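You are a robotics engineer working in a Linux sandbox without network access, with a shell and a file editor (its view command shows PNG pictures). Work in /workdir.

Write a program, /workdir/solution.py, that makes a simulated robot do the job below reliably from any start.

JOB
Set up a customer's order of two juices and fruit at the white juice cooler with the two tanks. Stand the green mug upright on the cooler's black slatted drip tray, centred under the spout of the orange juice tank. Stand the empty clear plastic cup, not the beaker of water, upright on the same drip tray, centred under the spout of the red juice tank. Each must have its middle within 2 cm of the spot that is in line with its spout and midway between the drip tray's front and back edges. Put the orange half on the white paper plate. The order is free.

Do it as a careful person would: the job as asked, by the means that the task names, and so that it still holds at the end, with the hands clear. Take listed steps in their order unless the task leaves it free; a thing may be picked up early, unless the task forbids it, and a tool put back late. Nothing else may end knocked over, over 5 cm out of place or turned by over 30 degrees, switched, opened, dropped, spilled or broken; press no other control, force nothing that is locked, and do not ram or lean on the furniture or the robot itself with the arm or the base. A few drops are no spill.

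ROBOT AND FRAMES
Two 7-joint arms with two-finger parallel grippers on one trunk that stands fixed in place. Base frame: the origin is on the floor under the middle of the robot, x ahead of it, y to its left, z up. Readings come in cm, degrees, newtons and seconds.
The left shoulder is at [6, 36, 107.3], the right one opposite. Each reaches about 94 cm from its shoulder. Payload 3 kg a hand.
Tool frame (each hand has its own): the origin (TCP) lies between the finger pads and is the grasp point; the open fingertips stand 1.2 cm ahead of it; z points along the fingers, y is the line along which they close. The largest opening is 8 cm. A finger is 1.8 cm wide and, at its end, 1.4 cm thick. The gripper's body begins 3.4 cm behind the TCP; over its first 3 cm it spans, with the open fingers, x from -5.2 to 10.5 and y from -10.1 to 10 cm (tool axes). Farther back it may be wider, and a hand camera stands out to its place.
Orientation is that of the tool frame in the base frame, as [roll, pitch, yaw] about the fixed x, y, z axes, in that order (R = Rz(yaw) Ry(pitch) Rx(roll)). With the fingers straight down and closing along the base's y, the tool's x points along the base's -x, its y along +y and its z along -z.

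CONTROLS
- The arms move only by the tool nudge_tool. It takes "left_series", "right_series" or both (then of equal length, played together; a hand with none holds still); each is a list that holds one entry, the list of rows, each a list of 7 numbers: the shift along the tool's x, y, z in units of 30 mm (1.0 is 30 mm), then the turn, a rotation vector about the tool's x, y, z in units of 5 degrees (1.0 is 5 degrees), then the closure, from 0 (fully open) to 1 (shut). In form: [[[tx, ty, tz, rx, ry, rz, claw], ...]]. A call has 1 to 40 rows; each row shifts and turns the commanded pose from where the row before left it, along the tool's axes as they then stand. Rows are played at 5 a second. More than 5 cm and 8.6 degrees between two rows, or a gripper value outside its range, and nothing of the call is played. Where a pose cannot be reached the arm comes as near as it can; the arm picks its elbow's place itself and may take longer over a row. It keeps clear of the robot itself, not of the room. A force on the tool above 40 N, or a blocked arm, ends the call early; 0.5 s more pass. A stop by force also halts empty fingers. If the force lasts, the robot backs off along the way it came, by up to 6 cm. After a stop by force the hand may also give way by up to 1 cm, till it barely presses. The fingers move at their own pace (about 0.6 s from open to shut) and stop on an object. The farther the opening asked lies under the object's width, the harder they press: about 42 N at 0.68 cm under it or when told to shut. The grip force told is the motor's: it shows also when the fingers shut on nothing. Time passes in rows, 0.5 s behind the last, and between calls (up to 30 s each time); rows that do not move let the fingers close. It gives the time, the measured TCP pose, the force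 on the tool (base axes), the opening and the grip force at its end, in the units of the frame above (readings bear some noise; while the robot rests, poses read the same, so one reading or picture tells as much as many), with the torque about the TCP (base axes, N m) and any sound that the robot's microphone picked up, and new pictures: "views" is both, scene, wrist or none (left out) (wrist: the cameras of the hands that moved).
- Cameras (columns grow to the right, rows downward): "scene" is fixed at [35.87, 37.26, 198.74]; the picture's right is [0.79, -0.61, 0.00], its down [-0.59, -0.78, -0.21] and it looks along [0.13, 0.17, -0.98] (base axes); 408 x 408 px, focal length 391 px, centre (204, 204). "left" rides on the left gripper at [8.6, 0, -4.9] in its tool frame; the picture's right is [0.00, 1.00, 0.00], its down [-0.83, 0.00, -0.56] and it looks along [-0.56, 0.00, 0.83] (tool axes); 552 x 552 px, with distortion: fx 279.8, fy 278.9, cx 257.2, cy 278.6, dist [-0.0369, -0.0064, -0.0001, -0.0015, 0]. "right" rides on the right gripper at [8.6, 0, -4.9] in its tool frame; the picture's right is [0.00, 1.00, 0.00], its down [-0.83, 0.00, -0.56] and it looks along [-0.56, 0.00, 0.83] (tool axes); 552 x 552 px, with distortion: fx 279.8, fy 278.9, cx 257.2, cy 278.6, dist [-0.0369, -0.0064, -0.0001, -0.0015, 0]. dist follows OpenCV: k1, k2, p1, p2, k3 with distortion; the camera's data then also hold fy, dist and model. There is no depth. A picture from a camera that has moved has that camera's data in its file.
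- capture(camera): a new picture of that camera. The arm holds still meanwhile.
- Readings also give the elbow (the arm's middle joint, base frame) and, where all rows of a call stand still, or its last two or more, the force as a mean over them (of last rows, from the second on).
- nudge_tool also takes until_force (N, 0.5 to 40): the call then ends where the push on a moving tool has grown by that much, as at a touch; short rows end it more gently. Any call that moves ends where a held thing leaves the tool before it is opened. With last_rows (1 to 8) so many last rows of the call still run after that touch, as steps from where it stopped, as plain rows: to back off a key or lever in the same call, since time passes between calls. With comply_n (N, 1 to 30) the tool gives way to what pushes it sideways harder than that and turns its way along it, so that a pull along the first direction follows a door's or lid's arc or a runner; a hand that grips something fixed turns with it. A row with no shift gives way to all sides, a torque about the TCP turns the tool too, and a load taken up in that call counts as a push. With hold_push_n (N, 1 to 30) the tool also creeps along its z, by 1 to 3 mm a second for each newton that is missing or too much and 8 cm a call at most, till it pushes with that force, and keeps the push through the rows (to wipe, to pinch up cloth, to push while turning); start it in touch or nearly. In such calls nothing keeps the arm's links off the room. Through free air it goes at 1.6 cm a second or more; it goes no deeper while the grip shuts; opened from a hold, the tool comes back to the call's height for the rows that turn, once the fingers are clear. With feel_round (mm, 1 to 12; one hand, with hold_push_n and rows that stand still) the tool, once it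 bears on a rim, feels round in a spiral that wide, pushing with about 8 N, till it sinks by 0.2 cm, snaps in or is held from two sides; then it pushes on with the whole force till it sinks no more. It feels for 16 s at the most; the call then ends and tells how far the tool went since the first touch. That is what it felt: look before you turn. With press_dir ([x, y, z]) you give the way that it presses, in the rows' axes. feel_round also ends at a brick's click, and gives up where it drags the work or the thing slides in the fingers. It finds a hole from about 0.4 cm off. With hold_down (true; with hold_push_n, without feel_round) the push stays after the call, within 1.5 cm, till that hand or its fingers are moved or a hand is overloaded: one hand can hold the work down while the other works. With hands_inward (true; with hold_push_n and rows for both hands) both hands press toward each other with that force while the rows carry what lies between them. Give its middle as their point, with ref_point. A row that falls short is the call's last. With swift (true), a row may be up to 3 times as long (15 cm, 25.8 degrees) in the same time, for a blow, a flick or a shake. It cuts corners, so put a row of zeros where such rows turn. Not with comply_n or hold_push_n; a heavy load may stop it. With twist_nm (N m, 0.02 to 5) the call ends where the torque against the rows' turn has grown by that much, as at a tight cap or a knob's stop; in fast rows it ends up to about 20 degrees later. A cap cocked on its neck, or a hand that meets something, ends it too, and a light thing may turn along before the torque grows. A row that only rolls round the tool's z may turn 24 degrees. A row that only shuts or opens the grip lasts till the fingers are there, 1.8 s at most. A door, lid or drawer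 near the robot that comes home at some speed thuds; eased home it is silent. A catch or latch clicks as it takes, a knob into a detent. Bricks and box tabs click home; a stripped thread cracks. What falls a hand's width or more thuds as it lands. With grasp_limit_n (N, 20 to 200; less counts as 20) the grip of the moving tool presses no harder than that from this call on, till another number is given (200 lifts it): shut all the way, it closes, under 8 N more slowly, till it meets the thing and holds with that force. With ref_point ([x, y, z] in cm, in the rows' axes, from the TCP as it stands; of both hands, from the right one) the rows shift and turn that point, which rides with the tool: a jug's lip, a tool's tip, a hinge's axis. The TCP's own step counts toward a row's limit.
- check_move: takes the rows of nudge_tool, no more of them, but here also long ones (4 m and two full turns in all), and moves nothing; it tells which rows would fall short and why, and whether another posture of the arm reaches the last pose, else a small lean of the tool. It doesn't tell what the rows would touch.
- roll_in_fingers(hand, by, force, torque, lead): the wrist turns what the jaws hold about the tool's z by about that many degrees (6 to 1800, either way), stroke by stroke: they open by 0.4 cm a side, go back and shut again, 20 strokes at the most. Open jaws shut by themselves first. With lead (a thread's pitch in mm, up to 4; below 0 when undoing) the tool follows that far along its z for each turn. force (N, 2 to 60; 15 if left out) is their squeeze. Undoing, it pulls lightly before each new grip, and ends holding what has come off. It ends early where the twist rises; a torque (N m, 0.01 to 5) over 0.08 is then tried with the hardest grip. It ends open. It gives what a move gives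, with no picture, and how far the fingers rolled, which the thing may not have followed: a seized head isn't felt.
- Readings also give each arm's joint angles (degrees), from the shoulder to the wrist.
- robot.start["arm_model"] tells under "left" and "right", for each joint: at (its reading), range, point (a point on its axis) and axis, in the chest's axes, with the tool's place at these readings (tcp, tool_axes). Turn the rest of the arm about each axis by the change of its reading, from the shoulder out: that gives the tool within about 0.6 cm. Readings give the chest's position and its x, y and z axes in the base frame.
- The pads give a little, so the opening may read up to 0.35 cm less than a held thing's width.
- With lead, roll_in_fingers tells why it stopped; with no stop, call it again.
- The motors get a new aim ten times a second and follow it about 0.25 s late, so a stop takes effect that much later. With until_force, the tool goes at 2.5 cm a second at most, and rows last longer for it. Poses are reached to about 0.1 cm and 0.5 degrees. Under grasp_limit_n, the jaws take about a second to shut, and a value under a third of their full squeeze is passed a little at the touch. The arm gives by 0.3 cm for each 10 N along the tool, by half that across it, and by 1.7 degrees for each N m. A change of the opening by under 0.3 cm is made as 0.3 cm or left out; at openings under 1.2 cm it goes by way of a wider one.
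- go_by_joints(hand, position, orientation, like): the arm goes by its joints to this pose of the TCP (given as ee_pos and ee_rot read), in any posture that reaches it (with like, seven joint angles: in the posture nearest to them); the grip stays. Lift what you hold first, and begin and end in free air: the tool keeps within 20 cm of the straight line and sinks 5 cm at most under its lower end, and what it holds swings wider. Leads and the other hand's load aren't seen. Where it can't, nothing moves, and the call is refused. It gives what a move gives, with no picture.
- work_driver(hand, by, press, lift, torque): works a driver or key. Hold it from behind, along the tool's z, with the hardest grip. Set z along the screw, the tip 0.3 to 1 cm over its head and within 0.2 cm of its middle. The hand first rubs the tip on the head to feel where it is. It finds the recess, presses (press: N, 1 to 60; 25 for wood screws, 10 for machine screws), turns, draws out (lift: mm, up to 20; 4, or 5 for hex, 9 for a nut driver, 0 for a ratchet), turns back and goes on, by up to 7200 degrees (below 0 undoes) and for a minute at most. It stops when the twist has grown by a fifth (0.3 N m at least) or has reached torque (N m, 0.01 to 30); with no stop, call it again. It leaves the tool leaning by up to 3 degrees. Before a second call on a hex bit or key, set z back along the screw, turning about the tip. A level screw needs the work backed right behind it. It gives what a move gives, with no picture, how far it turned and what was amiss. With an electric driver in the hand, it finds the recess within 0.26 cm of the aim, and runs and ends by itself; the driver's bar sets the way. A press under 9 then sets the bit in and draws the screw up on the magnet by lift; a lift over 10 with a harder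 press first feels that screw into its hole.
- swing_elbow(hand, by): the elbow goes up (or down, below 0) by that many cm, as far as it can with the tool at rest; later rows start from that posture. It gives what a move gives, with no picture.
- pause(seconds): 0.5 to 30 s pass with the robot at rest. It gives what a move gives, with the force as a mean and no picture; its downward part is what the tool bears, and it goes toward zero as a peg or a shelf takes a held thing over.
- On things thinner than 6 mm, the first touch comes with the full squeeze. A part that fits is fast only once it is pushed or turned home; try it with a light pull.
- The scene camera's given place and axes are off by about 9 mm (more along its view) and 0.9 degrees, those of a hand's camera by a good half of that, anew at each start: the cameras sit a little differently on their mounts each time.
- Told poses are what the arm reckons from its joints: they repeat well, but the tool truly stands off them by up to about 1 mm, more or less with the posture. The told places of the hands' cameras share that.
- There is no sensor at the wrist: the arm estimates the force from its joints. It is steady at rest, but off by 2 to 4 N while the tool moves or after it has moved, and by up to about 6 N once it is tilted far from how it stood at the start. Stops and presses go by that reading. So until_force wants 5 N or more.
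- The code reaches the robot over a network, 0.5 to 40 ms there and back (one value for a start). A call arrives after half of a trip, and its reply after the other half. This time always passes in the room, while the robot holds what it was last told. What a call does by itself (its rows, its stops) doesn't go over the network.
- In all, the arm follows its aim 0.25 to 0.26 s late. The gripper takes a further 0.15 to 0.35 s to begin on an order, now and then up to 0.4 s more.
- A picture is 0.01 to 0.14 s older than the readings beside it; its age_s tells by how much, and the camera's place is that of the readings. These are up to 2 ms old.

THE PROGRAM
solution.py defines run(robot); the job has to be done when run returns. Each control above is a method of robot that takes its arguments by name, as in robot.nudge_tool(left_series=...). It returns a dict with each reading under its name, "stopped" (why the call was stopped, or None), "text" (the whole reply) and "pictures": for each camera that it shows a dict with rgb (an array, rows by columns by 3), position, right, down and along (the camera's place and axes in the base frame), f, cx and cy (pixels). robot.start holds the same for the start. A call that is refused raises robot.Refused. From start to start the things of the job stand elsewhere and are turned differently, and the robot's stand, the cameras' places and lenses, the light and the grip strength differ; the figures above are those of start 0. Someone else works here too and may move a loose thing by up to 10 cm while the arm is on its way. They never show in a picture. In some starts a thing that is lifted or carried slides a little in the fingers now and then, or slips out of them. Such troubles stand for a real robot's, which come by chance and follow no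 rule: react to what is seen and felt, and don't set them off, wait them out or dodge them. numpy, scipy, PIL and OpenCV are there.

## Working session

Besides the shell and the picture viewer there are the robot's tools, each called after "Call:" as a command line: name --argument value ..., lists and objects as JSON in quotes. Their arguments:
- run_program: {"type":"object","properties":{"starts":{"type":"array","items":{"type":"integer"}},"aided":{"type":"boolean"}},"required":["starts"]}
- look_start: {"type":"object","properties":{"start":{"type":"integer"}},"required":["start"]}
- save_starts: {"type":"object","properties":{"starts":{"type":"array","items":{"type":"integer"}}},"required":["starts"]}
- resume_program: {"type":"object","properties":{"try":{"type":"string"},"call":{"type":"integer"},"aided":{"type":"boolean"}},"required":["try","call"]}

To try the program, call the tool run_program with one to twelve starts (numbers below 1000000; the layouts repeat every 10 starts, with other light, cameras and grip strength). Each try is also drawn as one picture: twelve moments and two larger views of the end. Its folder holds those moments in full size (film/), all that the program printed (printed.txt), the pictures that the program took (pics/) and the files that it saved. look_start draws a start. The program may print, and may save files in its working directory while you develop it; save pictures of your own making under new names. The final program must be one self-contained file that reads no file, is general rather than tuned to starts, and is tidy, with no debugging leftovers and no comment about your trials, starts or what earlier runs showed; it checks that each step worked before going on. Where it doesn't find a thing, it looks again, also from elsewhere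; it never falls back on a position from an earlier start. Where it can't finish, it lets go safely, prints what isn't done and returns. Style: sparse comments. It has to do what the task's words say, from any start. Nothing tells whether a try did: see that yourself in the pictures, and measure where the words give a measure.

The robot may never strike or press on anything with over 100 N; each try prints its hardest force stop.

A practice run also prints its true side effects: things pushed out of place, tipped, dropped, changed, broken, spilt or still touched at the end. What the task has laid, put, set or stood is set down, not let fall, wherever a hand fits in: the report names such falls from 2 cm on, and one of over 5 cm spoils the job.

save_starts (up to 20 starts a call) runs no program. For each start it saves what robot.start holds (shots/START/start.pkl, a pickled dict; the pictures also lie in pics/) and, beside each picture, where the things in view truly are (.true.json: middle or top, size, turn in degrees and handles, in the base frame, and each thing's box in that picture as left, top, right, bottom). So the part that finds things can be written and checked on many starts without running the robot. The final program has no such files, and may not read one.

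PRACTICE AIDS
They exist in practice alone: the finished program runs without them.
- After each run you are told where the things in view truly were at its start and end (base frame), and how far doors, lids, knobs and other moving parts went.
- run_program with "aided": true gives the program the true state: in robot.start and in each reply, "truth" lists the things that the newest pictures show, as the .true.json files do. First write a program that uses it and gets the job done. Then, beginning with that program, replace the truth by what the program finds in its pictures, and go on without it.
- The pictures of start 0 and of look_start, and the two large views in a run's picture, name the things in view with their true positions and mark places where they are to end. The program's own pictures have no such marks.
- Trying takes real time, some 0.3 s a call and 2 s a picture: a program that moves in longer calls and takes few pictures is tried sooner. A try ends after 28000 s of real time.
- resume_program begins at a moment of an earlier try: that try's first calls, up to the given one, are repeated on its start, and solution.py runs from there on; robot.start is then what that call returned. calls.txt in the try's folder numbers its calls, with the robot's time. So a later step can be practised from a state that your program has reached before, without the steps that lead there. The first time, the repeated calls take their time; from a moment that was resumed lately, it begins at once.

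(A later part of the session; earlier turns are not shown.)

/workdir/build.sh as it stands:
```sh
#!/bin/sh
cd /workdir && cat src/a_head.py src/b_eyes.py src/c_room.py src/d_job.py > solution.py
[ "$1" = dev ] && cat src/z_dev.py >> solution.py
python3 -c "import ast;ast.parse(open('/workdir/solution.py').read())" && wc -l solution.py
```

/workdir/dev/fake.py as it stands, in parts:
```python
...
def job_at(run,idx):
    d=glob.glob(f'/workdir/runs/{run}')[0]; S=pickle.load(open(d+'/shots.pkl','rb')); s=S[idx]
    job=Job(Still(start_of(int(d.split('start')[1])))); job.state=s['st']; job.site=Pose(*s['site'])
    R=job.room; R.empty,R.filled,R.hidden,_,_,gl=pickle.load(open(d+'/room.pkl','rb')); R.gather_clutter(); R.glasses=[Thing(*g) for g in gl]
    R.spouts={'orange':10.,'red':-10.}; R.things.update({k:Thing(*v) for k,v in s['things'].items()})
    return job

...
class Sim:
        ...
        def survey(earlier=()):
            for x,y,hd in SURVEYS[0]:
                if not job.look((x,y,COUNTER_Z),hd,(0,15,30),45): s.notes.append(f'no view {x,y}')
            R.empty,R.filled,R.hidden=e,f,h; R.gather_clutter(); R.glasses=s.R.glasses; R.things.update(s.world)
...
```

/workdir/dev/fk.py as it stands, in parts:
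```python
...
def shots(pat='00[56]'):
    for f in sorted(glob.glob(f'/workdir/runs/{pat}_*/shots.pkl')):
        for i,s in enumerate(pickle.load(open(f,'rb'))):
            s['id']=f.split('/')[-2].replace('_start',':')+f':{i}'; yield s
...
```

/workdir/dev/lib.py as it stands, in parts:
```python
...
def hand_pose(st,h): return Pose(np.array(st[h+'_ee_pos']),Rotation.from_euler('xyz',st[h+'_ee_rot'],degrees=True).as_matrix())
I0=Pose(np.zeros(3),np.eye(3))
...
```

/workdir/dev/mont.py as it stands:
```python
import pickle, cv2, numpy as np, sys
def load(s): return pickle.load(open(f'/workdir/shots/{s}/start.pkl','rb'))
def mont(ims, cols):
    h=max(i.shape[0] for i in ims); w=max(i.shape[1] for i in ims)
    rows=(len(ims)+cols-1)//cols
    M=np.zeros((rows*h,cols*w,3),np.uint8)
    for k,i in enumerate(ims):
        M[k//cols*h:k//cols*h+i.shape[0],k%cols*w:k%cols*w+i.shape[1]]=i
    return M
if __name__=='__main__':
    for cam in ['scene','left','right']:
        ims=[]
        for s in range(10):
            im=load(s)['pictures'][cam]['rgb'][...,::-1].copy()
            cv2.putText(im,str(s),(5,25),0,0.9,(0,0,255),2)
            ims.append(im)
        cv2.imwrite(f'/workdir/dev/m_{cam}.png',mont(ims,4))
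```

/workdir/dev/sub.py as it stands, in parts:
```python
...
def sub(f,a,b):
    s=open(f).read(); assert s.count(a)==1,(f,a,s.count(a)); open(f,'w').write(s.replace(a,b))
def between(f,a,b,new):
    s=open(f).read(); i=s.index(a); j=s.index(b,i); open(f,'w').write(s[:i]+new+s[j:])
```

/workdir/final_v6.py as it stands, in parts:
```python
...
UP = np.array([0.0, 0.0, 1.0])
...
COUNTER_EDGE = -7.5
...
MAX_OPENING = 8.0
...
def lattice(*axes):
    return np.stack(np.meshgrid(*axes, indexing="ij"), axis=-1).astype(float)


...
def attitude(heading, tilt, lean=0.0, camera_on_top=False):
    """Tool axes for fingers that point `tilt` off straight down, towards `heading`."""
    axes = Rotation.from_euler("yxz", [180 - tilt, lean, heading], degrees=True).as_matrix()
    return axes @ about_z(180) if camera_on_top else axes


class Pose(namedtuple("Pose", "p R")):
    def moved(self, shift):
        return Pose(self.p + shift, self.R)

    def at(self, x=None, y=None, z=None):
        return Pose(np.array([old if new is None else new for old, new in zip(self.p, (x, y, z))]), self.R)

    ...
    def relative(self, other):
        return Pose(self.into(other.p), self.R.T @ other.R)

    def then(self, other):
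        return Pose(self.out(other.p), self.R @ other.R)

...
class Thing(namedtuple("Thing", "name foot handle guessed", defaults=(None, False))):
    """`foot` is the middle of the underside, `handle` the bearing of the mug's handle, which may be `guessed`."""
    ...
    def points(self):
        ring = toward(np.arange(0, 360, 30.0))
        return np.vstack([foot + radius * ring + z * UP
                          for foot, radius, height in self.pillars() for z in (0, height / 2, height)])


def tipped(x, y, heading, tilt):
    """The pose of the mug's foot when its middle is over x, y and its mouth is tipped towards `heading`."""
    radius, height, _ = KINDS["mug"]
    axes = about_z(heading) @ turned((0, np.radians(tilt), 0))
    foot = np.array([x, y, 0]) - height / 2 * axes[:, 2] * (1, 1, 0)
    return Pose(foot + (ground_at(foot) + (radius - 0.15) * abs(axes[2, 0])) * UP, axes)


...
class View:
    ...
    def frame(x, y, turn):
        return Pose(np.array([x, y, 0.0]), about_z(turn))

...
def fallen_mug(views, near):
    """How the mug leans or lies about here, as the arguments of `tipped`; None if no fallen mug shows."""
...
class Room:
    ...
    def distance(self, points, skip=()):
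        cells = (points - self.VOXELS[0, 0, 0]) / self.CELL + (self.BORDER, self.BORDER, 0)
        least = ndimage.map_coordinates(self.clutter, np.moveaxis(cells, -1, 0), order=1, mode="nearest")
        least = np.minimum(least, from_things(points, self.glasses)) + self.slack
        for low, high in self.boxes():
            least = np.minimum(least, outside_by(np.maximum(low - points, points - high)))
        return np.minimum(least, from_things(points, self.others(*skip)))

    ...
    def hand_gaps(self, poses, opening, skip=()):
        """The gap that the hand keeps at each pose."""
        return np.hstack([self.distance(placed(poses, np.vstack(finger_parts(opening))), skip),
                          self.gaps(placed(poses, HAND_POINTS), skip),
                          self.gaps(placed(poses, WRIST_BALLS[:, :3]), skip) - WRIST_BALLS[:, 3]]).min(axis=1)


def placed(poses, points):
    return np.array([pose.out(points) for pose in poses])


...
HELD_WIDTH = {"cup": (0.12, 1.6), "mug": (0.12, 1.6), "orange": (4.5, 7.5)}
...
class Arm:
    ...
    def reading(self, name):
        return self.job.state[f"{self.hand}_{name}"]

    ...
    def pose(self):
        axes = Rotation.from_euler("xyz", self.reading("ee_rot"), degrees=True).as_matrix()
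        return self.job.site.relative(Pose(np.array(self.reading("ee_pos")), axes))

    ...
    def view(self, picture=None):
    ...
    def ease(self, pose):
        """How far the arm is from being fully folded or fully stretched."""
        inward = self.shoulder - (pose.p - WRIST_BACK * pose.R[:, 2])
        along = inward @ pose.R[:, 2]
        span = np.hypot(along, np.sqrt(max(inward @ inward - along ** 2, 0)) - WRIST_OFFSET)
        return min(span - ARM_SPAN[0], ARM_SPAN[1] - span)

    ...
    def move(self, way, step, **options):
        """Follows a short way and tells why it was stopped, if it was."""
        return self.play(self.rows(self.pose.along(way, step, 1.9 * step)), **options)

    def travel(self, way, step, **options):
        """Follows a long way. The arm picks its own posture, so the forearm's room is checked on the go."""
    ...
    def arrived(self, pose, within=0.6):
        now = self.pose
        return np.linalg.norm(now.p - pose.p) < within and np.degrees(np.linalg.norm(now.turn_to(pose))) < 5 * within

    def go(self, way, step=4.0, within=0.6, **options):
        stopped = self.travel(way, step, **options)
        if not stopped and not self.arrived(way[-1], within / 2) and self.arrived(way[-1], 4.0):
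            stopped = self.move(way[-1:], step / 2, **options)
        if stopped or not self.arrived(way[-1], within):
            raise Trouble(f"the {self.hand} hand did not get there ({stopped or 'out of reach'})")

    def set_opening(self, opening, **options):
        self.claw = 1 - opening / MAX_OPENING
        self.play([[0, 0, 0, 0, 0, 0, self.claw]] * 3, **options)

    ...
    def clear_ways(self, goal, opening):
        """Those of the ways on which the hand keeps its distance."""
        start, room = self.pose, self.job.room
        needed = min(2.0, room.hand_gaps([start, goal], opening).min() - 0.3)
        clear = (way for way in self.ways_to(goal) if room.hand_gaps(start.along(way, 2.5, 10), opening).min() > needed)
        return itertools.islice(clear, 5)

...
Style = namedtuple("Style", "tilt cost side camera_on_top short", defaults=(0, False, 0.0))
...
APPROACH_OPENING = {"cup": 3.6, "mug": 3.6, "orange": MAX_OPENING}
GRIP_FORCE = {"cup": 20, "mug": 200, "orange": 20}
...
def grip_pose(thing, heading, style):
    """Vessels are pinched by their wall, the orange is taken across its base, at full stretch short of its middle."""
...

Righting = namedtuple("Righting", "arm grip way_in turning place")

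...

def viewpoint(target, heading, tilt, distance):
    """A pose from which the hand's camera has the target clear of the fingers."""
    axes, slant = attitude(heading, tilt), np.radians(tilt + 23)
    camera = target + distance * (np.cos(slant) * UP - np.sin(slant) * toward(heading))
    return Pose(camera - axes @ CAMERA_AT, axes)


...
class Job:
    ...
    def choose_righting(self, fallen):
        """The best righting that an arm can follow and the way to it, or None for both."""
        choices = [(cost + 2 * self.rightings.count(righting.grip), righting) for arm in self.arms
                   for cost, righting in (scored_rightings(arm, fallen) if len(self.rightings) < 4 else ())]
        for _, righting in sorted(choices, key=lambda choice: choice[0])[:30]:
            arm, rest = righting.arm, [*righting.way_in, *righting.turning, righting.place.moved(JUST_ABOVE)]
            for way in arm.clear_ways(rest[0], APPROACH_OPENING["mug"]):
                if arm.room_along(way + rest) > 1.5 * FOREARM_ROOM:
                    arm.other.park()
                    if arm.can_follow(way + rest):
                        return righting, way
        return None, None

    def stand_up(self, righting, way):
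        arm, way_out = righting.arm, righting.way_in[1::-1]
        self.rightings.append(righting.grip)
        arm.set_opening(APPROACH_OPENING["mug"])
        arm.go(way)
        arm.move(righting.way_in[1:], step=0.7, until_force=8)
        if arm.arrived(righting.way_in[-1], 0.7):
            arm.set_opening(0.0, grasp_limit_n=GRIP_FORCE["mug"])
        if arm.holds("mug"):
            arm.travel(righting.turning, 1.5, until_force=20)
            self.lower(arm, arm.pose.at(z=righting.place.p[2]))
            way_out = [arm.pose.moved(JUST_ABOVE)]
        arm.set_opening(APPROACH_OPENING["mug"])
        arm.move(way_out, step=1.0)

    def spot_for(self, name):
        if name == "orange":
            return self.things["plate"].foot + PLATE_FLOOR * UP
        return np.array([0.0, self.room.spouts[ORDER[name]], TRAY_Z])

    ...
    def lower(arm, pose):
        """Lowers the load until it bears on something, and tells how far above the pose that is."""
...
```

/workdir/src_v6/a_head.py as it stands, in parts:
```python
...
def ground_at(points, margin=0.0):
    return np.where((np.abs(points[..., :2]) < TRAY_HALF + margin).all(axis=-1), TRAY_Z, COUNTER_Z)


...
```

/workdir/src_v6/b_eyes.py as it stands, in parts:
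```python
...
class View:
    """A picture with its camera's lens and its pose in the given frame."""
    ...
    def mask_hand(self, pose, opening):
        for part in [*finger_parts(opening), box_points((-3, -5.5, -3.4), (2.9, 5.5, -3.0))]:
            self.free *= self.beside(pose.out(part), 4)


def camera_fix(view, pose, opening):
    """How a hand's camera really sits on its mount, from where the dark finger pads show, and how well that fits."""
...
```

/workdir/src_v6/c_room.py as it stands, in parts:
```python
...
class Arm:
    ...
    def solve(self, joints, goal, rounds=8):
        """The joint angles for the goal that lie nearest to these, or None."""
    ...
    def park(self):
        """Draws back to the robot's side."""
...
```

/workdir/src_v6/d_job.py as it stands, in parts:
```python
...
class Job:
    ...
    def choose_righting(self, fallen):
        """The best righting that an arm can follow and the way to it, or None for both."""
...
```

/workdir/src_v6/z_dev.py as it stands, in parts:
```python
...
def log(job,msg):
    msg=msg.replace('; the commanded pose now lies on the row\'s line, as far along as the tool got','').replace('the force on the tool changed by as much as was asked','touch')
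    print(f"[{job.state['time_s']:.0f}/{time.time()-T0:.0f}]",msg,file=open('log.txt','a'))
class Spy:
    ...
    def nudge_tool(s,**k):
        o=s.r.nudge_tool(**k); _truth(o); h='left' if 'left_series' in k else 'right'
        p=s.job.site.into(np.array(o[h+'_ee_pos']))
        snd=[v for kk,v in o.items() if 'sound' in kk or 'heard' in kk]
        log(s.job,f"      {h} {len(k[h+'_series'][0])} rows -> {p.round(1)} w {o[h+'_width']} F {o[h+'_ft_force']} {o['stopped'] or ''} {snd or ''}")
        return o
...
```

```bash
cd /workdir && md5sum solution.py final_v6.py && cat > solution.py <<'E'
def run(robot):
    def show(tag, r, h):
        print(tag, r[h + "_width"], r[h + "_finger_force"], r["time_s"])
    still = lambda c, n=3: [[[0, 0, 0, 0, 0, 0, c]] * n]
    show("start", robot.start, "left")
    show("shut, limit 200", robot.nudge_tool(left_series=still(1.0), grasp_limit_n=200), "left")
    show("wait", robot.nudge_tool(left_series=still(1.0, 6)), "left")
    show("open", robot.nudge_tool(left_series=still(0.55)), "left")
    show("shut, plain", robot.nudge_tool(left_series=still(1.0)), "left")
    show("open", robot.nudge_tool(left_series=still(0.55)), "left")
    show("shut, limit 60", robot.nudge_tool(left_series=still(1.0), grasp_limit_n=60), "left")
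    show("open", robot.nudge_tool(left_series=still(0.55)), "left")
    show("right shut on nothing, 200", robot.nudge_tool(right_series=still(1.0), grasp_limit_n=200), "right")
    show("right wait", robot.nudge_tool(right_series=still(1.0, 6)), "right")
E
```

```text
b4c7d891b2d4a89b88e584ab29273536  solution.py
b4c7d891b2d4a89b88e584ab29273536  final_v6.py
```

Call:
resume_program --try "028_start233" --call 63

```text
start 233: the program ran to its end; ended at 137 s after 9 calls; force stops 0; side effects: none; picture: runs/035_start233/film.png
truly, at the start (base frame, cm): mug middle [83.6, 3.3, 84.7], turned -90.0 degrees; left juice cooler drip tray top [71.5, -17.0, 84.2], turned -90.0 degrees; clear drink cup middle [68.0, 12.1, 84.8], turned 11.0 degrees; right juice cooler drip tray top [71.5, -37.0, 84.2], turned -90.0 degrees; orange half middle [90.2, 16.2, 81.7], turned -12.0 degrees; paper plate middle [75.4, 43.8, 80.9], turned 73.0 degrees; left juice cooler paddle middle [75.6, -17.0, 103.6], turned to -0.0 degrees (shut 0.0, open 22.0); right juice cooler paddle middle [75.6, -37.0, 103.6], turned to -0.0 degrees (shut 0.0, open 22.0)
truly, at the end (base frame, cm): mug middle [83.7, 3.0, 84.7], turned -87.0 degrees; left juice cooler drip tray top [71.5, -17.0, 84.2], turned -90.0 degrees; clear drink cup middle [71.6, -37.0, 89.0], turned 13.0 degrees; right juice cooler drip tray top [71.5, -37.0, 84.2], turned -90.0 degrees; orange half middle [90.2, 16.2, 81.7], turned -12.0 degrees; paper plate middle [75.4, 43.8, 80.9], turned 73.0 degrees; teaspoon middle [96.0, 3.0, 80.7], turned -180.0 degrees; kettle switch middle [102.3, 8.3, 83.8], turned to 0.0 degrees (shut 0.0, open 14.0); kettle middle [112.0, 10.7, 91.4], turned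 -90.0 degrees; kettle base middle [112.0, 13.8, 81.1], turned -90.0 degrees; kettle lid middle [112.0, 13.5, 101.5], turned to -0.0 degrees (shut 0.0, open 82.0)
truly, parts that move: left juice cooler paddle turns from 0 (shut) to 22 (open) degrees: -0 at the start, -0 to -0 on the way, -0 at the end; right juice cooler paddle turns from 0 (shut) to 22 (open) degrees: -0 at the start, -0 to -0 on the way, -0 at the end; kettle switch turns from 0 (shut) to 14 (open) degrees: 0 at the start, 0 to 0 on the way, 0 at the end; kettle lid turns from 0 (shut) to 82 (open) degrees: -0 at the start, -0 to -0 on the way, -0 at the end; bun steamer door turns from 0 (shut) to 110 (open) degrees: 0 at the start, 0 to 0 on the way, 0 at the end
start 3.62 0.1 122.5
shut, limit 200 0.65 21.1 124.1
wait 0.65 21.1 125.8
open 3.65 0.1 127.4
shut, plain 0.65 20.8 129.1
open 3.65 0.1 130.6
shut, limit 60 0.65 21.5 132.1
open 3.65 0.1 133.6
right shut on nothing, 200 0.0 16.5 135.1
right wait 0.0 16.5 136.8
```

```bash
cd /workdir && cp final_v6.py solution.py; python3 - <<'E'
import pickle,glob
for f in sorted(glob.glob('runs/027*/shots.pkl')):
    S=pickle.load(open(f,'rb'))
    print(f[5:17],[(s['st'][s['cam']+'_width'],s['st'][s['cam']+'_finger_force']) for s in S if s['cam']!='scene' and s['st'][s['cam']+'_finger_force']>2])
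E
```

```text
027_start210 [(6.19, 16.9)]
027_start211 [(6.01, 15.0)]
027_start212 [(6.17, 19.8)]
027_start213 [(6.14, 18.6)]
027_start214 [(6.16, 19.4)]
027_start215 [(6.1, 17.8)]
027_start216 [(6.1, 16.9)]
027_start217 [(6.21, 17.4)]
027_start218 [(6.19, 17.7)]
027_start219 [(6.16, 17.5)]
027_start221 [(6.16, 16.4)]
027_start224 [(6.07, 19.3)]
```

```bash
cd /workdir && grep -l "mug slipped\|mug is sliding" runs/*/printed.txt; grep -h "left the tool" runs/*/log.txt | wc -l; grep -H "left the tool" runs/*/log.txt | grep "w 0.0" | cut -c1-120; cat > solution.py <<'E'
def run(robot):
    still = lambda c, n=5: [[[0, 0, 0, 0, 0, 0, c]] * n]
    r = robot.nudge_tool(left_series=still(1.0), right_series=still(1.0))
    print(r["left_finger_force"], r["right_finger_force"])
E
```

```text
runs/015_start63/printed.txt
runs/017_start104/printed.txt
runs/021_start207/printed.txt
runs/028_start233/printed.txt
17
runs/015_start63/log.txt:[126/345]       left 12 rows -> [ 1.5 29.9 95.6] w 0.0 F [1.6, 2.3, 0.3] stopped in row 10 (lef
runs/017_start104/log.txt:[126/346]       left 10 rows -> [-3.4 22.8 93.2] w 0.0 F [-1.7, -0.3, -0.2] stopped in row 4 (
runs/021_start207/log.txt:[134/381]       left 11 rows -> [-2.2 27.3 94.6] w 0.0 F [2.1, 0.5, -0.6] stopped in row 7 (le
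```

Call:
run_program --starts '[63,104,207,233,230,231,232,234]' --aided true

```text
start 63: the program ran to its end; ended at 3 s after 1 calls; force stops 0; side effects: none; picture: runs/036_start63/film.png
truly, at the start (base frame, cm): mug middle [83.6, 3.3, 84.7], turned -90.0 degrees; left juice cooler drip tray top [71.5, -17.0, 84.2], turned -90.0 degrees; clear drink cup middle [68.0, 12.1, 84.8], turned 11.0 degrees; right juice cooler drip tray top [71.5, -37.0, 84.2], turned -90.0 degrees; orange half middle [90.2, 16.2, 81.7], turned -12.0 degrees; paper plate middle [75.4, 43.8, 80.9], turned 73.0 degrees; left juice cooler paddle middle [75.6, -17.0, 103.6], turned to -0.0 degrees (shut 0.0, open 22.0)
truly, at the end (base frame, cm): mug middle [83.6, 3.3, 84.7], turned -90.0 degrees; left juice cooler drip tray top [71.5, -17.0, 84.2], turned -90.0 degrees; clear drink cup middle [68.0, 12.1, 84.8], turned 11.0 degrees; right juice cooler drip tray top [71.5, -37.0, 84.2], turned -90.0 degrees; orange half middle [90.2, 16.2, 81.7], turned -12.0 degrees; paper plate middle [75.4, 43.8, 80.9], turned 73.0 degrees; left juice cooler paddle middle [75.6, -17.0, 103.6], turned to -0.0 degrees (shut 0.0, open 22.0); right juice cooler paddle middle [75.6, -37.0, 103.6], turned to -0.0 degrees (shut 0.0, open 22.0)
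truly, parts that move: left juice cooler paddle turns from 0 (shut) to 22 (open) degrees: -0 at the start, -0 to -0 on the way, -0 at the end; right juice cooler paddle turns from 0 (shut) to 22 (open) degrees: -0 at the start, -0 to -0 on the way, -0 at the end
31.8 29.5

start 104: the program ran to its end; ended at 3 s after 1 calls; force stops 0; side effects: none; picture: runs/036_start104/film.png
truly, at the start (base frame, cm): mug middle [67.5, -11.2, 84.7], turned -90.0 degrees; left juice cooler drip tray top [56.5, -27.0, 84.2], turned -90.0 degrees; clear drink cup middle [55.7, -10.6, 84.8], turned 88.0 degrees; right juice cooler drip tray top [56.5, -47.0, 84.2], turned -90.0 degrees; orange half middle [89.1, 18.7, 81.7], turned -17.0 degrees; paper plate middle [60.5, 14.3, 80.9], turned 173.0 degrees; left juice cooler paddle middle [60.6, -27.0, 103.6], turned to -0.0 degrees (shut 0.0, open 22.0); right juice cooler paddle middle [60.6, -47.0, 103.6], turned to -0.0 degrees (shut 0.0, open 22.0); kettle lid middle [97.1, 3.5, 101.5], turned to -0.0 degrees (shut 0.0, open 82.0); kettle switch middle [87.3, -1.7, 83.8], turned to 0.0 degrees (shut 0.0, open 14.0); teaspoon middle [81.0, -7.0, 80.7], turned -180.0 degrees; kettle middle [97.0, 0.7, 91.4], turned -90.0 degrees; kettle base middle [97.0, 3.8, 81.1], turned -90.0 degrees; water beaker middle [100.0, 32.0, 86.0], turned -90.0 degrees
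truly, at the end (base frame, cm): mug middle [67.5, -11.2, 84.7], turned -90.0 degrees; left juice cooler drip tray top [56.5, -27.0, 84.2], turned -90.0 degrees; clear drink cup middle [55.7, -10.6, 84.8], turned 88.0 degrees; right juice cooler drip tray top [56.5, -47.0, 84.2], turned -90.0 degrees; orange half middle [89.1, 18.7, 81.7], turned -17.0 degrees; paper plate middle [60.5, 14.3, 80.9], turned 173.0 degrees; left juice cooler paddle middle [60.6, -27.0, 103.6], turned to -0.0 degrees (shut 0.0, open 22.0); right juice cooler paddle middle [60.6, -47.0, 103.6], turned to -0.0 degrees (shut 0.0, open 22.0); kettle lid middle [97.1, 3.5, 101.5], turned to -0.0 degrees (shut 0.0, open 82.0); kettle switch middle [87.3, -1.7, 83.8], turned to 0.0 degrees (shut 0.0, open 14.0); teaspoon middle [81.0, -7.0, 80.7], turned -180.0 degrees; kettle middle [97.0, 0.7, 91.4], turned -90.0 degrees; kettle base middle [97.0, 3.8, 81.1], turned -90.0 degrees; water beaker middle [100.0, 32.0, 86.0], turned -90.0 degrees
truly, parts that move: left juice cooler paddle turns from 0 (shut) to 22 (open) degrees: -0 at the start, -0 to -0 on the way, -0 at the end; right juice cooler paddle turns from 0 (shut) to 22 (open) degrees: -0 at the start, -0 to -0 on the way, -0 at the end; kettle lid turns from 0 (shut) to 82 (open) degrees: -0 at the start, -0 to -0 on the way, -0 at the end; kettle switch turns from 0 (shut) to 14 (open) degrees: 0 at the start, 0 to 0 on the way, 0 at the end
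24.9 24.8

start 207: the program ran to its end; ended at 2 s after 1 calls; force stops 0; side effects: none; picture: runs/036_start207/film.png
truly, at the start (base frame, cm): mug middle [42.1, 6.4, 84.7], turned -90.0 degrees; left juice cooler drip tray top [46.5, -27.0, 84.2], turned -90.0 degrees; clear drink cup middle [45.8, -11.7, 84.8], turned 173.0 degrees; right juice cooler drip tray top [46.5, -47.0, 84.2], turned -90.0 degrees; orange half middle [73.3, 24.0, 81.7], turned 27.0 degrees; paper plate middle [57.7, 41.7, 80.9], turned 98.0 degrees; kettle lid middle [87.1, 3.5, 101.5], turned to -0.0 degrees (shut 0.0, open 82.0); water beaker middle [90.0, 32.0, 86.0], turned -90.0 degrees; pau bun middle [59.4, 56.8, 81.9]; bun steamer power switch middle [69.9, 57.0, 83.1], turned to -24.0 degrees (shut -24.0, open 24.0); teaspoon middle [71.0, -7.0, 80.7], turned -180.0 degrees; kettle switch middle [77.3, -1.7, 83.8], turned to 0.0 degrees (shut 0.0, open 14.0); kettle middle [87.0, 0.7, 91.4], turned -90.0 degrees
truly, at the end (base frame, cm): mug middle [42.1, 6.4, 84.7], turned -90.0 degrees; left juice cooler drip tray top [46.5, -27.0, 84.2], turned -90.0 degrees; clear drink cup middle [45.8, -11.7, 84.8], turned 173.0 degrees; right juice cooler drip tray top [46.5, -47.0, 84.2], turned -90.0 degrees; orange half middle [73.3, 24.0, 81.7], turned 27.0 degrees; paper plate middle [57.7, 41.7, 80.9], turned 98.0 degrees; left juice cooler paddle middle [50.6, -27.0, 103.6], turned to -0.0 degrees (shut 0.0, open 22.0); kettle lid middle [87.1, 3.5, 101.5], turned to -0.0 degrees (shut 0.0, open 82.0); water beaker middle [90.0, 32.0, 86.0], turned -90.0 degrees; pau bun middle [59.4, 56.8, 81.9]; bun steamer power switch middle [69.9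, 57.0, 83.1], turned to -24.0 degrees (shut -24.0, open 24.0); teaspoon middle [71.0, -7.0, 80.7], turned -180.0 degrees; kettle switch middle [77.3, -1.7, 83.8], turned to 0.0 degrees (shut 0.0, open 14.0); kettle middle [87.0, 0.7, 91.4], turned -90.0 degrees
truly, parts that move: kettle lid turns from 0 (shut) to 82 (open) degrees: -0 at the start, -0 to -0 on the way, -0 at the end; bun steamer power switch turns from -24 (shut) to 24 (open) degrees: -24 at the start, -24 to -24 on the way, -24 at the end; kettle switch turns from 0 (shut) to 14 (open) degrees: 0 at the start, 0 to 0 on the way, 0 at the end; left juice cooler paddle turns from 0 (shut) to 22 (open) degrees: -0 at the start, -0 to -0 on the way, -0 at the end
18.6 18.8

start 233: the program ran to its end; ended at 2 s after 1 calls; force stops 0; side effects: none; picture: runs/036_start233/film.png
truly, at the start (base frame, cm): mug middle [83.6, 3.3, 84.7], turned -90.0 degrees; left juice cooler drip tray top [71.5, -17.0, 84.2], turned -90.0 degrees; clear drink cup middle [68.0, 12.1, 84.8], turned 11.0 degrees; right juice cooler drip tray top [71.5, -37.0, 84.2], turned -90.0 degrees; orange half middle [90.2, 16.2, 81.7], turned -12.0 degrees; paper plate middle [75.4, 43.8, 80.9], turned 73.0 degrees; left juice cooler paddle middle [75.6, -17.0, 103.6], turned to -0.0 degrees (shut 0.0, open 22.0); right juice cooler paddle middle [75.6, -37.0, 103.6], turned to -0.0 degrees (shut 0.0, open 22.0)
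truly, at the end (base frame, cm): mug middle [83.6, 3.3, 84.7], turned -90.0 degrees; left juice cooler drip tray top [71.5, -17.0, 84.2], turned -90.0 degrees; clear drink cup middle [68.0, 12.1, 84.8], turned 11.0 degrees; right juice cooler drip tray top [71.5, -37.0, 84.2], turned -90.0 degrees; orange half middle [90.2, 16.2, 81.7], turned -12.0 degrees; paper plate middle [75.4, 43.8, 80.9], turned 73.0 degrees; left juice cooler paddle middle [75.6, -17.0, 103.6], turned to -0.0 degrees (shut 0.0, open 22.0); right juice cooler paddle middle [75.6, -37.0, 103.6], turned to -0.0 degrees (shut 0.0, open 22.0)
truly, parts that move: left juice cooler paddle turns from 0 (shut) to 22 (open) degrees: -0 at the start, -0 to -0 on the way, -0 at the end; right juice cooler paddle turns from 0 (shut) to 22 (open) degrees: -0 at the start, -0 to -0 on the way, -0 at the end
15.8 12.3

start 230: the program ran to its end; ended at 3 s after 1 calls; force stops 0; side effects: none; picture: runs/036_start230/film.png
truly, at the start (base frame, cm): mug middle [53.8, 70.5, 84.7], turned -45.0 degrees; left juice cooler drip tray top [62.6, 45.6, 84.2], turned -45.0 degrees; clear drink cup middle [52.2, 55.2, 84.8], turned 37.0 degrees; right juice cooler drip tray top [76.7, 31.5, 84.2], turned -45.0 degrees; orange half middle [40.9, 103.0, 81.7], turned -91.0 degrees; paper plate middle [25.7, 87.3, 80.9], turned -85.0 degrees; left juice cooler paddle middle [65.4, 48.5, 103.6], turned to -0.0 degrees (shut 0.0, open 22.0); right juice cooler paddle middle [79.6, 34.3, 103.6], turned to -0.0 degrees (shut 0.0, open 22.0)
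truly, at the end (base frame, cm): mug middle [53.8, 70.5, 84.7], turned -45.0 degrees; left juice cooler drip tray top [62.6, 45.6, 84.2], turned -45.0 degrees; clear drink cup middle [52.2, 55.2, 84.8], turned 37.0 degrees; right juice cooler drip tray top [76.7, 31.5, 84.2], turned -45.0 degrees; orange half middle [40.9, 103.0, 81.7], turned -91.0 degrees; paper plate middle [25.7, 87.3, 80.9], turned -85.0 degrees; left juice cooler paddle middle [65.4, 48.5, 103.6], turned to -0.0 degrees (shut 0.0, open 22.0); right juice cooler paddle middle [79.6, 34.3, 103.6], turned to -0.0 degrees (shut 0.0, open 22.0)
truly, parts that move: left juice cooler paddle turns from 0 (shut) to 22 (open) degrees: -0 at the start, -0 to -0 on the way, -0 at the end; right juice cooler paddle turns from 0 (shut) to 22 (open) degrees: -0 at the start, -0 to -0 on the way, -0 at the end
30.6 32.9

start 231: the program ran to its end; ended at 2 s after 1 calls; force stops 0; side effects: none; picture: runs/036_start231/film.png
truly, at the start (base frame, cm): mug middle [57.0, 23.4, 84.7], turned -90.0 degrees; left juice cooler drip tray top [61.5, -22.0, 84.2], turned -90.0 degrees; clear drink cup middle [59.1, -0.7, 84.8], turned -81.0 degrees; right juice cooler drip tray top [61.5, -42.0, 84.2], turned -90.0 degrees; orange half middle [91.9, 34.5, 81.7], turned -134.0 degrees; paper plate middle [79.9, 15.7, 80.9], turned -12.0 degrees; left juice cooler paddle middle [65.6, -22.0, 103.6], turned to -0.0 degrees (shut 0.0, open 22.0); right juice cooler paddle middle [65.6, -42.0, 103.6], turned to -0.0 degrees (shut 0.0, open 22.0)
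truly, at the end (base frame, cm): mug middle [57.0, 23.4, 84.7], turned -90.0 degrees; left juice cooler drip tray top [61.5, -22.0, 84.2], turned -90.0 degrees; clear drink cup middle [59.1, -0.7, 84.8], turned -81.0 degrees; right juice cooler drip tray top [61.5, -42.0, 84.2], turned -90.0 degrees; orange half middle [91.9, 34.5, 81.7], turned -134.0 degrees; paper plate middle [79.9, 15.7, 80.9], turned -12.0 degrees; left juice cooler paddle middle [65.6, -22.0, 103.6], turned to -0.0 degrees (shut 0.0, open 22.0); right juice cooler paddle middle [65.6, -42.0, 103.6], turned to -0.0 degrees (shut 0.0, open 22.0)
truly, parts that move: left juice cooler paddle turns from 0 (shut) to 22 (open) degrees: -0 at the start, -0 to -0 on the way, -0 at the end; right juice cooler paddle turns from 0 (shut) to 22 (open) degrees: -0 at the start, -0 to -0 on the way, -0 at the end
24.6 30.8

start 232: the program ran to its end; ended at 3 s after 1 calls; force stops 0; side effects: none; picture: runs/036_start232/film.png
truly, at the start (base frame, cm): mug middle [49.1, 71.9, 84.7], turned -45.0 degrees; left juice cooler drip tray top [62.6, 45.6, 84.2], turned -45.0 degrees; clear drink cup middle [49.5, 52.2, 84.8], turned 43.0 degrees; right juice cooler drip tray top [76.7, 31.5, 84.2], turned -45.0 degrees; orange half middle [42.3, 103.5, 81.7], turned 167.0 degrees; paper plate middle [18.5, 94.9, 80.9], turned 88.0 degrees
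truly, at the end (base frame, cm): mug middle [49.1, 71.9, 84.7], turned -45.0 degrees; left juice cooler drip tray top [62.6, 45.6, 84.2], turned -45.0 degrees; clear drink cup middle [49.5, 52.2, 84.8], turned 43.0 degrees; right juice cooler drip tray top [76.7, 31.5, 84.2], turned -45.0 degrees; orange half middle [42.3, 103.5, 81.7], turned 167.0 degrees; paper plate middle [18.5, 94.9, 80.9], turned 88.0 degrees; right juice cooler paddle middle [79.6, 34.3, 103.6], turned to -0.0 degrees (shut 0.0, open 22.0)
truly, parts that move: right juice cooler paddle turns from 0 (shut) to 22 (open) degrees: -0 at the start, -0 to -0 on the way, -0 at the end
32.8 32.0

start 234: the program ran to its end; ended at 3 s after 1 calls; force stops 0; side effects: none; picture: runs/036_start234/film.png
truly, at the start (base frame, cm): mug middle [67.5, -11.2, 84.7], turned -90.0 degrees; left juice cooler drip tray top [56.5, -27.0, 84.2], turned -90.0 degrees; clear drink cup middle [55.7, -10.6, 84.8], turned 88.0 degrees; right juice cooler drip tray top [56.5, -47.0, 84.2], turned -90.0 degrees; orange half middle [89.1, 18.7, 81.7], turned -17.0 degrees; paper plate middle [60.5, 14.3, 80.9], turned 173.0 degrees; left juice cooler paddle middle [60.5, -27.0, 103.6], turned to -0.0 degrees (shut 0.0, open 22.0); right juice cooler paddle middle [60.5, -47.0, 103.6], turned to -0.0 degrees (shut 0.0, open 22.0); kettle lid middle [97.1, 3.5, 101.5], turned to -0.0 degrees (shut 0.0, open 82.0); kettle switch middle [87.3, -1.7, 83.8], turned to 0.0 degrees (shut 0.0, open 14.0); teaspoon middle [81.0, -7.0, 80.7], turned -180.0 degrees; kettle middle [97.0, 0.7, 91.4], turned -90.0 degrees; kettle base middle [97.0, 3.8, 81.1], turned -90.0 degrees
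truly, at the end (base frame, cm): mug middle [67.5, -11.2, 84.7], turned -90.0 degrees; left juice cooler drip tray top [56.5, -27.0, 84.2], turned -90.0 degrees; clear drink cup middle [55.7, -10.6, 84.8], turned 88.0 degrees; right juice cooler drip tray top [56.5, -47.0, 84.2], turned -90.0 degrees; orange half middle [89.1, 18.7, 81.7], turned -17.0 degrees; paper plate middle [60.5, 14.3, 80.9], turned 173.0 degrees; left juice cooler paddle middle [60.5, -27.0, 103.6], turned to -0.0 degrees (shut 0.0, open 22.0); right juice cooler paddle middle [60.5, -47.0, 103.6], turned to -0.0 degrees (shut 0.0, open 22.0); kettle lid middle [97.1, 3.5, 101.5], turned to -0.0 degrees (shut 0.0, open 82.0); kettle switch middle [87.3, -1.7, 83.8], turned to 0.0 degrees (shut 0.0, open 14.0); teaspoon middle [81.0, -7.0, 80.7], turned -180.0 degrees; kettle middle [97.0, 0.7, 91.4], turned -90.0 degrees; kettle base middle [97.0, 3.8, 81.1], turned -90.0 degrees
truly, parts that move: left juice cooler paddle turns from 0 (shut) to 22 (open) degrees: -0 at the start, -0 to -0 on the way, -0 at the end; right juice cooler paddle turns from 0 (shut) to 22 (open) degrees: -0 at the start, -0 to -0 on the way, -0 at the end; kettle lid turns from 0 (shut) to 82 (open) degrees: -0 at the start, -0 to -0 on the way, -0 at the end; kettle switch turns from 0 (shut) to 14 (open) degrees: 0 at the start, 0 to 0 on the way, 0 at the end
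26.8 26.7
```

```bash
cd /workdir && cp final_v6.py solution.py
```

```text
(no output)
```

```bash
cd /workdir/dev && cat sub.py && python3 - <<'E'
from sub import *
between(D,'Righting = namedtuple(','def viewpoint(','''Righting = namedtuple("Righting", "arm grip opening lying way_in turning place")


def righting_grips():
    """In the mug's frame, pinches of its wall and a grip across its body: cost, name, opening, entry and grip."""
    for wall, side, tilt in itertools.product(range(90, 271, 15), (1, -1), (-40, -20, 0, 20, 35, 46)):
        grip = grip_pose(Thing("mug", np.zeros(3)), wall - 90 * side, Style(tilt, 0, side))
        yield abs(tilt) / 30, (wall // 45, side), APPROACH_OPENING["mug"], grip.moved(1.5 * UP - 3 * grip.R[:, 2]), grip
    grip = Pose(np.array([-0.6, 0, 6.8]), attitude(0, 90, camera_on_top=True))
    yield 2.0, "body", MAX_OPENING, grip.moved(-3.5 * grip.R[:, 2]), grip


def scored_rightings(arm, fallen):
    """Ways to take the fallen mug and turn it upright, as (cost, righting)."""
    room, mug, lying, lift = arm.job.room, Thing("mug", np.zeros(3)), tipped(*fallen), 1.5 * UP

    def least_gap(poses):
        return room.hand_gaps(poses, opening, ["mug"]).min() if min(map(arm.ease, poses)) > 0 else 0.0

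    courses = []
    for change in lattice((0, 4), (0, 5, 10), (0, -40, 40, -80, 80), [-fallen[3]]).reshape(-1, 4):
        frames = [tipped(*(fallen + part * change)).moved(part * lift) for part in np.linspace(0, 1, 10)]
        if frames[-1].p[0] > COUNTER_EDGE + 4 and room.distance(placed(frames[4:], mug.points()), ["mug"]).min() > 0.3:
            courses.append((np.abs(change[:3]) @ (0.1, 0.1, 0.01), frames))
    for grip_cost, name, opening, entry, grip in righting_grips():
        entry, pick = lying.then(entry), lying.then(grip)
        way_in = [entry.moved(4 * UP - 4 * pick.R[:, 2]), entry, pick]
        gap_in = least_gap(way_in)
        for cost, frames in courses if gap_in > 0.3 else ():
            turning = [frame.then(grip) for frame in frames[1:]]
            place = turning[-1].moved(-lift)
            gap = min(gap_in, least_gap([*turning[::2], place]), 3.0)
            if gap > 0.3:
                cost += grip_cost - 2 * np.log(gap) - np.log(min(8, arm.ease(pick), arm.ease(place)) + 0.3)
                yield cost, Righting(arm, name, opening, lying, way_in, turning, place)


''')
between(D,'    def stand_up(self','    def spot_for(','''    def stand_up(self, righting, way):
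        arm, lying, (_, entry, pick) = righting.arm, righting.lying, righting.way_in
        self.rightings.append(righting.grip)
        arm.set_opening(righting.opening)
        arm.go(way)
        closer = fallen_mug([arm.view()], lying.p)
        if closer is not None and np.linalg.norm(tipped(*closer).p - lying.p) < 2.0:
            entry, pick = (tipped(*closer).then(lying.relative(pose)) for pose in (entry, pick))
        arm.move([entry, pick], step=0.7, until_force=8)
        if arm.arrived(pick, 0.7):
            arm.set_opening(0.0, grasp_limit_n=GRIP_FORCE["mug"])
            if arm.reading("width") > HELD_WIDTH["mug"][0]:
                arm.travel(righting.turning, 1.5, until_force=20)
                self.lower(arm, arm.pose.at(z=righting.place.p[2]))
            arm.set_opening(righting.opening)
        way_out = arm.pose.then(pick.relative(entry))
        arm.move([way_out, way_out.moved(2 * UP)], step=1.0)

''')
sub(D,'''            for way in arm.clear_ways(rest[0], APPROACH_OPENING["mug"]):''','''            for way in arm.clear_ways(rest[0], righting.opening):''')
E
cd /workdir && ./build.sh && grep -n "def between" -A6 dev/sub.py; cp solution.py /tmp/new.py; cp final_v6.py solution.py; head -30 dev/fake.py
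```

```text
A,B,C,D,Z=['/workdir/src/'+n+'.py' for n in('a_head','b_eyes','c_room','d_job','z_dev')]
def sub(f,a,b):
    s=open(f).read(); assert s.count(a)==1,(f,a,s.count(a)); open(f,'w').write(s.replace(a,b))
def between(f,a,b,new):
    s=open(f).read(); i=s.index(a); j=s.index(b,i); open(f,'w').write(s[:i]+new+s[j:])
1588 solution.py
4:def between(f,a,b,new):
5-    s=open(f).read(); i=s.index(a); j=s.index(b,i); open(f,'w').write(s[:i]+new+s[j:])
from lib import *
class Refused(Exception): pass
def start_of(n): return pickle.load(open(f'/workdir/shots/{n%10}/start.pkl','rb'))
class Still:
    Refused=Refused
    def __init__(s,start): s.start=start
    def check_move(s,**k): return {'text':'ok'}
def job_at(run,idx):
    d=glob.glob(f'/workdir/runs/{run}')[0]; S=pickle.load(open(d+'/shots.pkl','rb')); s=S[idx]
    job=Job(Still(start_of(int(d.split('start')[1])))); job.state=s['st']; job.site=Pose(*s['site'])
    R=job.room; R.empty,R.filled,R.hidden,_,_,gl=pickle.load(open(d+'/room.pkl','rb')); R.gather_clutter(); R.glasses=[Thing(*g) for g in gl]
    R.spouts={'orange':10.,'red':-10.}; R.things.update({k:Thing(*v) for k,v in s['things'].items()})
    return job

import lib
class FakeView:
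    free=1
    def beside(s,*a): return 1
class Sim:
    Refused=Refused
    def __init__(s,layout,rng,shake=10,verbose=False):
        s.start=start_of(layout); s.state={k:v for k,v in s.start.items() if k not in('pictures',)}; s.rng=rng; s.v=verbose
        e,f,h,th,site,gl=pickle.load(open('/workdir/dev/rooms.pkl','rb'))[layout]
        s.world={k:Thing(*v) for k,v in th.items()}; s.held=None; s.rows=0; s.unw=0; s.worst=9; s.drift=0; s.idle=np.eye(7)[0]; s.notes=[]
        job=s.job=Job(s); job.state=s.state; job.site=Pose(*site); R=job.room; R.spouts={'orange':10.,'red':-10.}
        s.R=Room(); s.R.empty,s.R.filled,s.R.hidden=e,f,h; s.R.gather_clutter(); s.R.glasses=[Thing(*g) for g in gl]; s.R.things=s.world; s.R.spouts=R.spouts
        s.shake=shake; s.victim=rng.choice(['cup','mug','orange','plate']) if shake else None
        def survey(earlier=()):
            for x,y,hd in SURVEYS[0]:
                if not job.look((x,y,COUNTER_Z),hd,(0,15,30),45): s.notes.append(f'no view {x,y}')
```

```bash
cd /workdir && head -12 dev/lib.py; nproc; cat > dev/t48.py <<'E'
from fake import *
np.set_printoptions(precision=0,suppress=True,linewidth=200)
for L in map(int,sys.argv[1:]):
    rng=np.random.default_rng(L)
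    s=Sim(L,rng,shake=0); job=s.job; job.survey()
    for a in job.arms: a.park()
    job.things['cup']=Thing('cup',np.array([0,-10,84.2])); res=[]
    cases=[np.array([6.9,28.2,55,90.])]
    while len(cases)<10:
        f=np.array([rng.uniform(-3,8),rng.uniform(24,34),rng.uniform(-180,180),rng.choice([40,90,90,90])])
        if job.room.distance(tipped(*f).out(Thing('mug',np.zeros(3)).points())+.3*UP,['mug']).min()<0: continue
        cases.append(f)
    for f in cases:
        job.things['mug']=Thing('mug',np.r_[f[:2],ground_at(f)],f[2],True); t=time.time()
        r,w=job.choose_righting(f); res.append(f"{f}{('B' if r.grip=='body' else 'w') if r else 'NONE'} {time.time()-t:.0f}s")
    print(L,' | '.join(res),flush=True)
E
```

```text
import pickle,glob,sys,time
for f in ('a_head','b_eyes','c_room','d_job'): exec(compile(open(f'/workdir/src/{f}.py').read(),f,'exec'))
from mont import mont,load
np.set_printoptions(precision=2,suppress=True,linewidth=200)
def runs(pat='00[56]'):
    for f in sorted(glob.glob(f'/workdir/runs/{pat}_*/shots.pkl')):
        yield f.split('/')[-2].replace('_start',':'),pickle.load(open(f,'rb'))
def hand_pose(st,h): return Pose(np.array(st[h+'_ee_pos']),Rotation.from_euler('xyz',st[h+'_ee_rot'],degrees=True).as_matrix())
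I0=Pose(np.zeros(3),np.eye(3))
def views(S):
    """calibrated views in the true site frame"""
    fix={}
2
```

```bash
cd /workdir/dev && export OMP_NUM_THREADS=1 OPENBLAS_NUM_THREADS=1; (timeout 560 python3 t48.py 3 7 1 9 5 > /tmp/o1 2>&1 &  timeout 560 python3 t48.py 8 4 0 6 2 > /tmp/o2 2>&1; wait); cat /tmp/o1 /tmp/o2
```

```text
3 [ 7. 28. 55. 90.]w 0s | [ -2.  26. 108.  90.]w 3s | [-2. 28. -8. 90.]NONE 0s | [  -1.   31. -139.   90.]w 3s | [ 3. 28. 31. 90.]NONE 0s | [  5.  34. -78.  90.]B 0s | [   5.   27. -179.   90.]w 2s | [  8.  27. -67.  40.]B 0s | [ 3. 29. 98. 90.]w 2s | [ -3.  31. -45.  90.]B 2s
7 [ 7. 28. 55. 90.]w 3s | [ 4. 33. 99. 90.]w 4s | [   0.   33. -178.   40.]w 26s | [  6.  32. -12.  90.]NONE 13s | [  0.  27. -20.  90.]NONE 0s | [  3.  30. 178.  90.]w 6s | [   4.   34. -102.   90.]B 1s | [  -1.   30. -164.   90.]w 8s | [  3.  29. 150.  40.]w 27s | [ 4. 29. -1. 90.]w 0s
1 [ 7. 28. 55. 90.]w 1s | [   3.   34. -128.   90.]w 1s | [  0.  28. 118.  90.]w 3s | [  3.  27. 104.  90.]w 2s | [   0.   29. -132.   90.]w 1s | [-1. 27. 90. 90.]w 3s | [  0.  29. 173.  90.]w 5s | [  5.  29. -80.  90.]NONE 0s | [-1. 34.  6. 90.]B 0s | [ 4. 32. 41. 40.]w 8s
9 [ 7. 28. 55. 90.]w 1s | [ 7. 27. 37. 90.]w 0s | [  5.  33. 130.  90.]w 2s | [  8.  32. -66.  90.]NONE 0s | [  0.  31. -79.  90.]B 1s | [  6.  34. 175.  40.]w 11s | [ 7. 31. 20. 90.]B 0s | [   2.   32. -110.   90.]B 1s | [ -2.  25. 167.  40.]w 21s | [-1. 28. 44. 40.]w 9s
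5 [ 7. 28. 55. 90.]w 2s | [ 6. 32.  6. 90.]B 0s | [ -2.  28. -33.  90.]NONE 0s | [ -3.  24. 180.  40.]w 23s | [ -0.  28. 171.  90.]w 7s | [  7.  32. -39.  90.]B 8s | [ 4. 25. 20. 90.]NONE 0s | [  -0.   33. -157.   90.]w 5s | [  7.  26. 142.  90.]w 3s | [   3.   28. -107.   40.]w 5s
8 [ 7. 28. 55. 90.]w 0s | [  1.  34. -65.  90.]B 0s | [  7.  28. -22.  90.]NONE 0s | [ 1. 25. -8. 90.]NONE 0s | [  -0.   26. -110.   40.]w 7s | [  6.  28. -88.  90.]NONE 0s | [  4.  30. 148.  90.]w 2s | [ -1.  28. -78.  90.]B 1s | [ -1.  28. -38.  40.]w 1s | [ 4. 29. 39. 90.]B 0s
4 [ 7. 28. 55. 90.]w 1s | [  7.  29. 171.  90.]w 3s | [  4.  28. 109.  40.]w 21s | [-1. 33. 16. 90.]w 1s | [  2.  28. 104.  90.]w 3s | [  8.  28. 169.  90.]w 3s | [-1. 30. 74. 90.]w 2s | [   7.   31. -132.   90.]B 1s | [  2.  29. 165.  90.]w 4s | [ 1. 26.  8. 90.]NONE 0s
0 [ 7. 28. 55. 90.]w 2s | [   4.   27. -165.   40.]w 7s | [ 6. 33. 38. 40.]w 11s | [  5.  29. 157.  90.]NONE 8s | [  -3.   33. -168.   90.]w 6s | [  5.  26. 131.  40.]w 10s | [   0.   28. -170.   90.]NONE 8s | [-2. 31. 53. 90.]w 2s | [  1.  34. 173.  90.]w 4s | [ 5. 31. 68. 90.]w 3s
6 [ 7. 28. 55. 90.]w 2s | [  3.  27. -47.  90.]NONE 0s | [ 8. 30. 63. 90.]w 2s | [   1.   31. -136.   90.]w 2s | [   6.   32. -163.   90.]w 3s | [ 6. 28. 46. 40.]w 7s | [-2. 26. -1. 90.]NONE 0s | [-1. 28. 31. 90.]w 1s | [  2.  33. -17.  90.]B 3s | [  3.  34. -81.  90.]B 1s
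2 [ 7. 28. 55. 90.]w 2s | [ -0.  27. 113.  90.]w 2s | [   4.   31. -112.   40.]w 4s | [-2. 27. 57. 90.]w 2s | [-1. 28. 61. 90.]w 3s | [  2.  30. 168.  90.]w 3s | [  1.  26. -55.  90.]NONE 0s | [ 3. 33. 99. 90.]w 2s | [ 7. 29. 70. 90.]w 2s | [  -2.   25. -107.   90.]NONE 0s
```

```bash
cd /workdir/dev && cat > t49.py <<'E'
from fake import *
import json
from PIL import Image
job=job_at('029_start233',15); R='/workdir/runs/028_start233/pics/'
S=pickle.load(open('/workdir/runs/029_start233/shots.pkl','rb'))
c=[camera_fix(View(x['pic'],job.site),job.site.relative(hand_pose(x['st'],'left')),x['st']['left_width']) for x in S[:9] if x['cam']=='left' and x['st']['left_width']>7.7]
fix=max(c,key=lambda e:e[1])[0]
p0=[x for x in S if x['cam']=='left'][0]; mount=View(p0['pic'],I0).camera.relative(hand_pose(p0['st'],'left'))
V=[]
for f in('091','094','097'):
    j=json.load(open(R+f+'_left.json')); j['rgb']=np.array(Image.open(R+f+'_left.png').convert('RGB'))
    v=View(j,job.site); hand=v.camera.then(mount); v.camera=v.camera.then(fix); v.mask_hand(hand,3.6); V.append(v)
t=time.time(); f=fallen_mug(V,np.array([-2,16.5,84.2])); print(f,time.time()-t,[fallen_mug([v],np.array([5,25,80.])) for v in V])
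arm=job.arms[0]; q=arm.joints
for e in range(30):
    q=arm.solve(EASY_POSTURE+np.random.normal(0,10,7),hand,60)
    if q is not None: break
P=job.site.then(hand); job.state=dict(job.state); job.state['left_joint angles']=q; job.state['left_ee_pos']=P.p; job.state['left_ee_rot']=Rotation.from_matrix(P.R).as_euler('xyz',degrees=True)
job.arms[1].parked=True
job.things['mug']=Thing('mug',np.r_[f[:2],80],f[2],True)
for a in job.arms:
    L=sorted(scored_rightings(a,f),key=lambda e:e[0]); print(a.hand,len(L),[(round(c,1),r.grip) for c,r in L[:12]])
r,w=job.choose_righting(f); print(r and (r.grip,r.way_in[-1].p,r.place.p))
E
python3 t49.py
```

```text
[ 5.62 29.48 43.86 89.86] 4.884878158569336 [array([ 5.48, 29.4 , 42.57, 90.  ]), array([ 5.43, 29.15, 44.1 , 90.  ]), array([ 5.45, 29.75, 45.14, 90.  ])]
left 6 [(np.float64(2.2), 'body'), (np.float64(2.4), 'body'), (np.float64(2.8), 'body'), (np.float64(2.9), 'body'), (np.float64(2.9), 'body'), (np.float64(4.7), 'body')]
right 0 []
None
```

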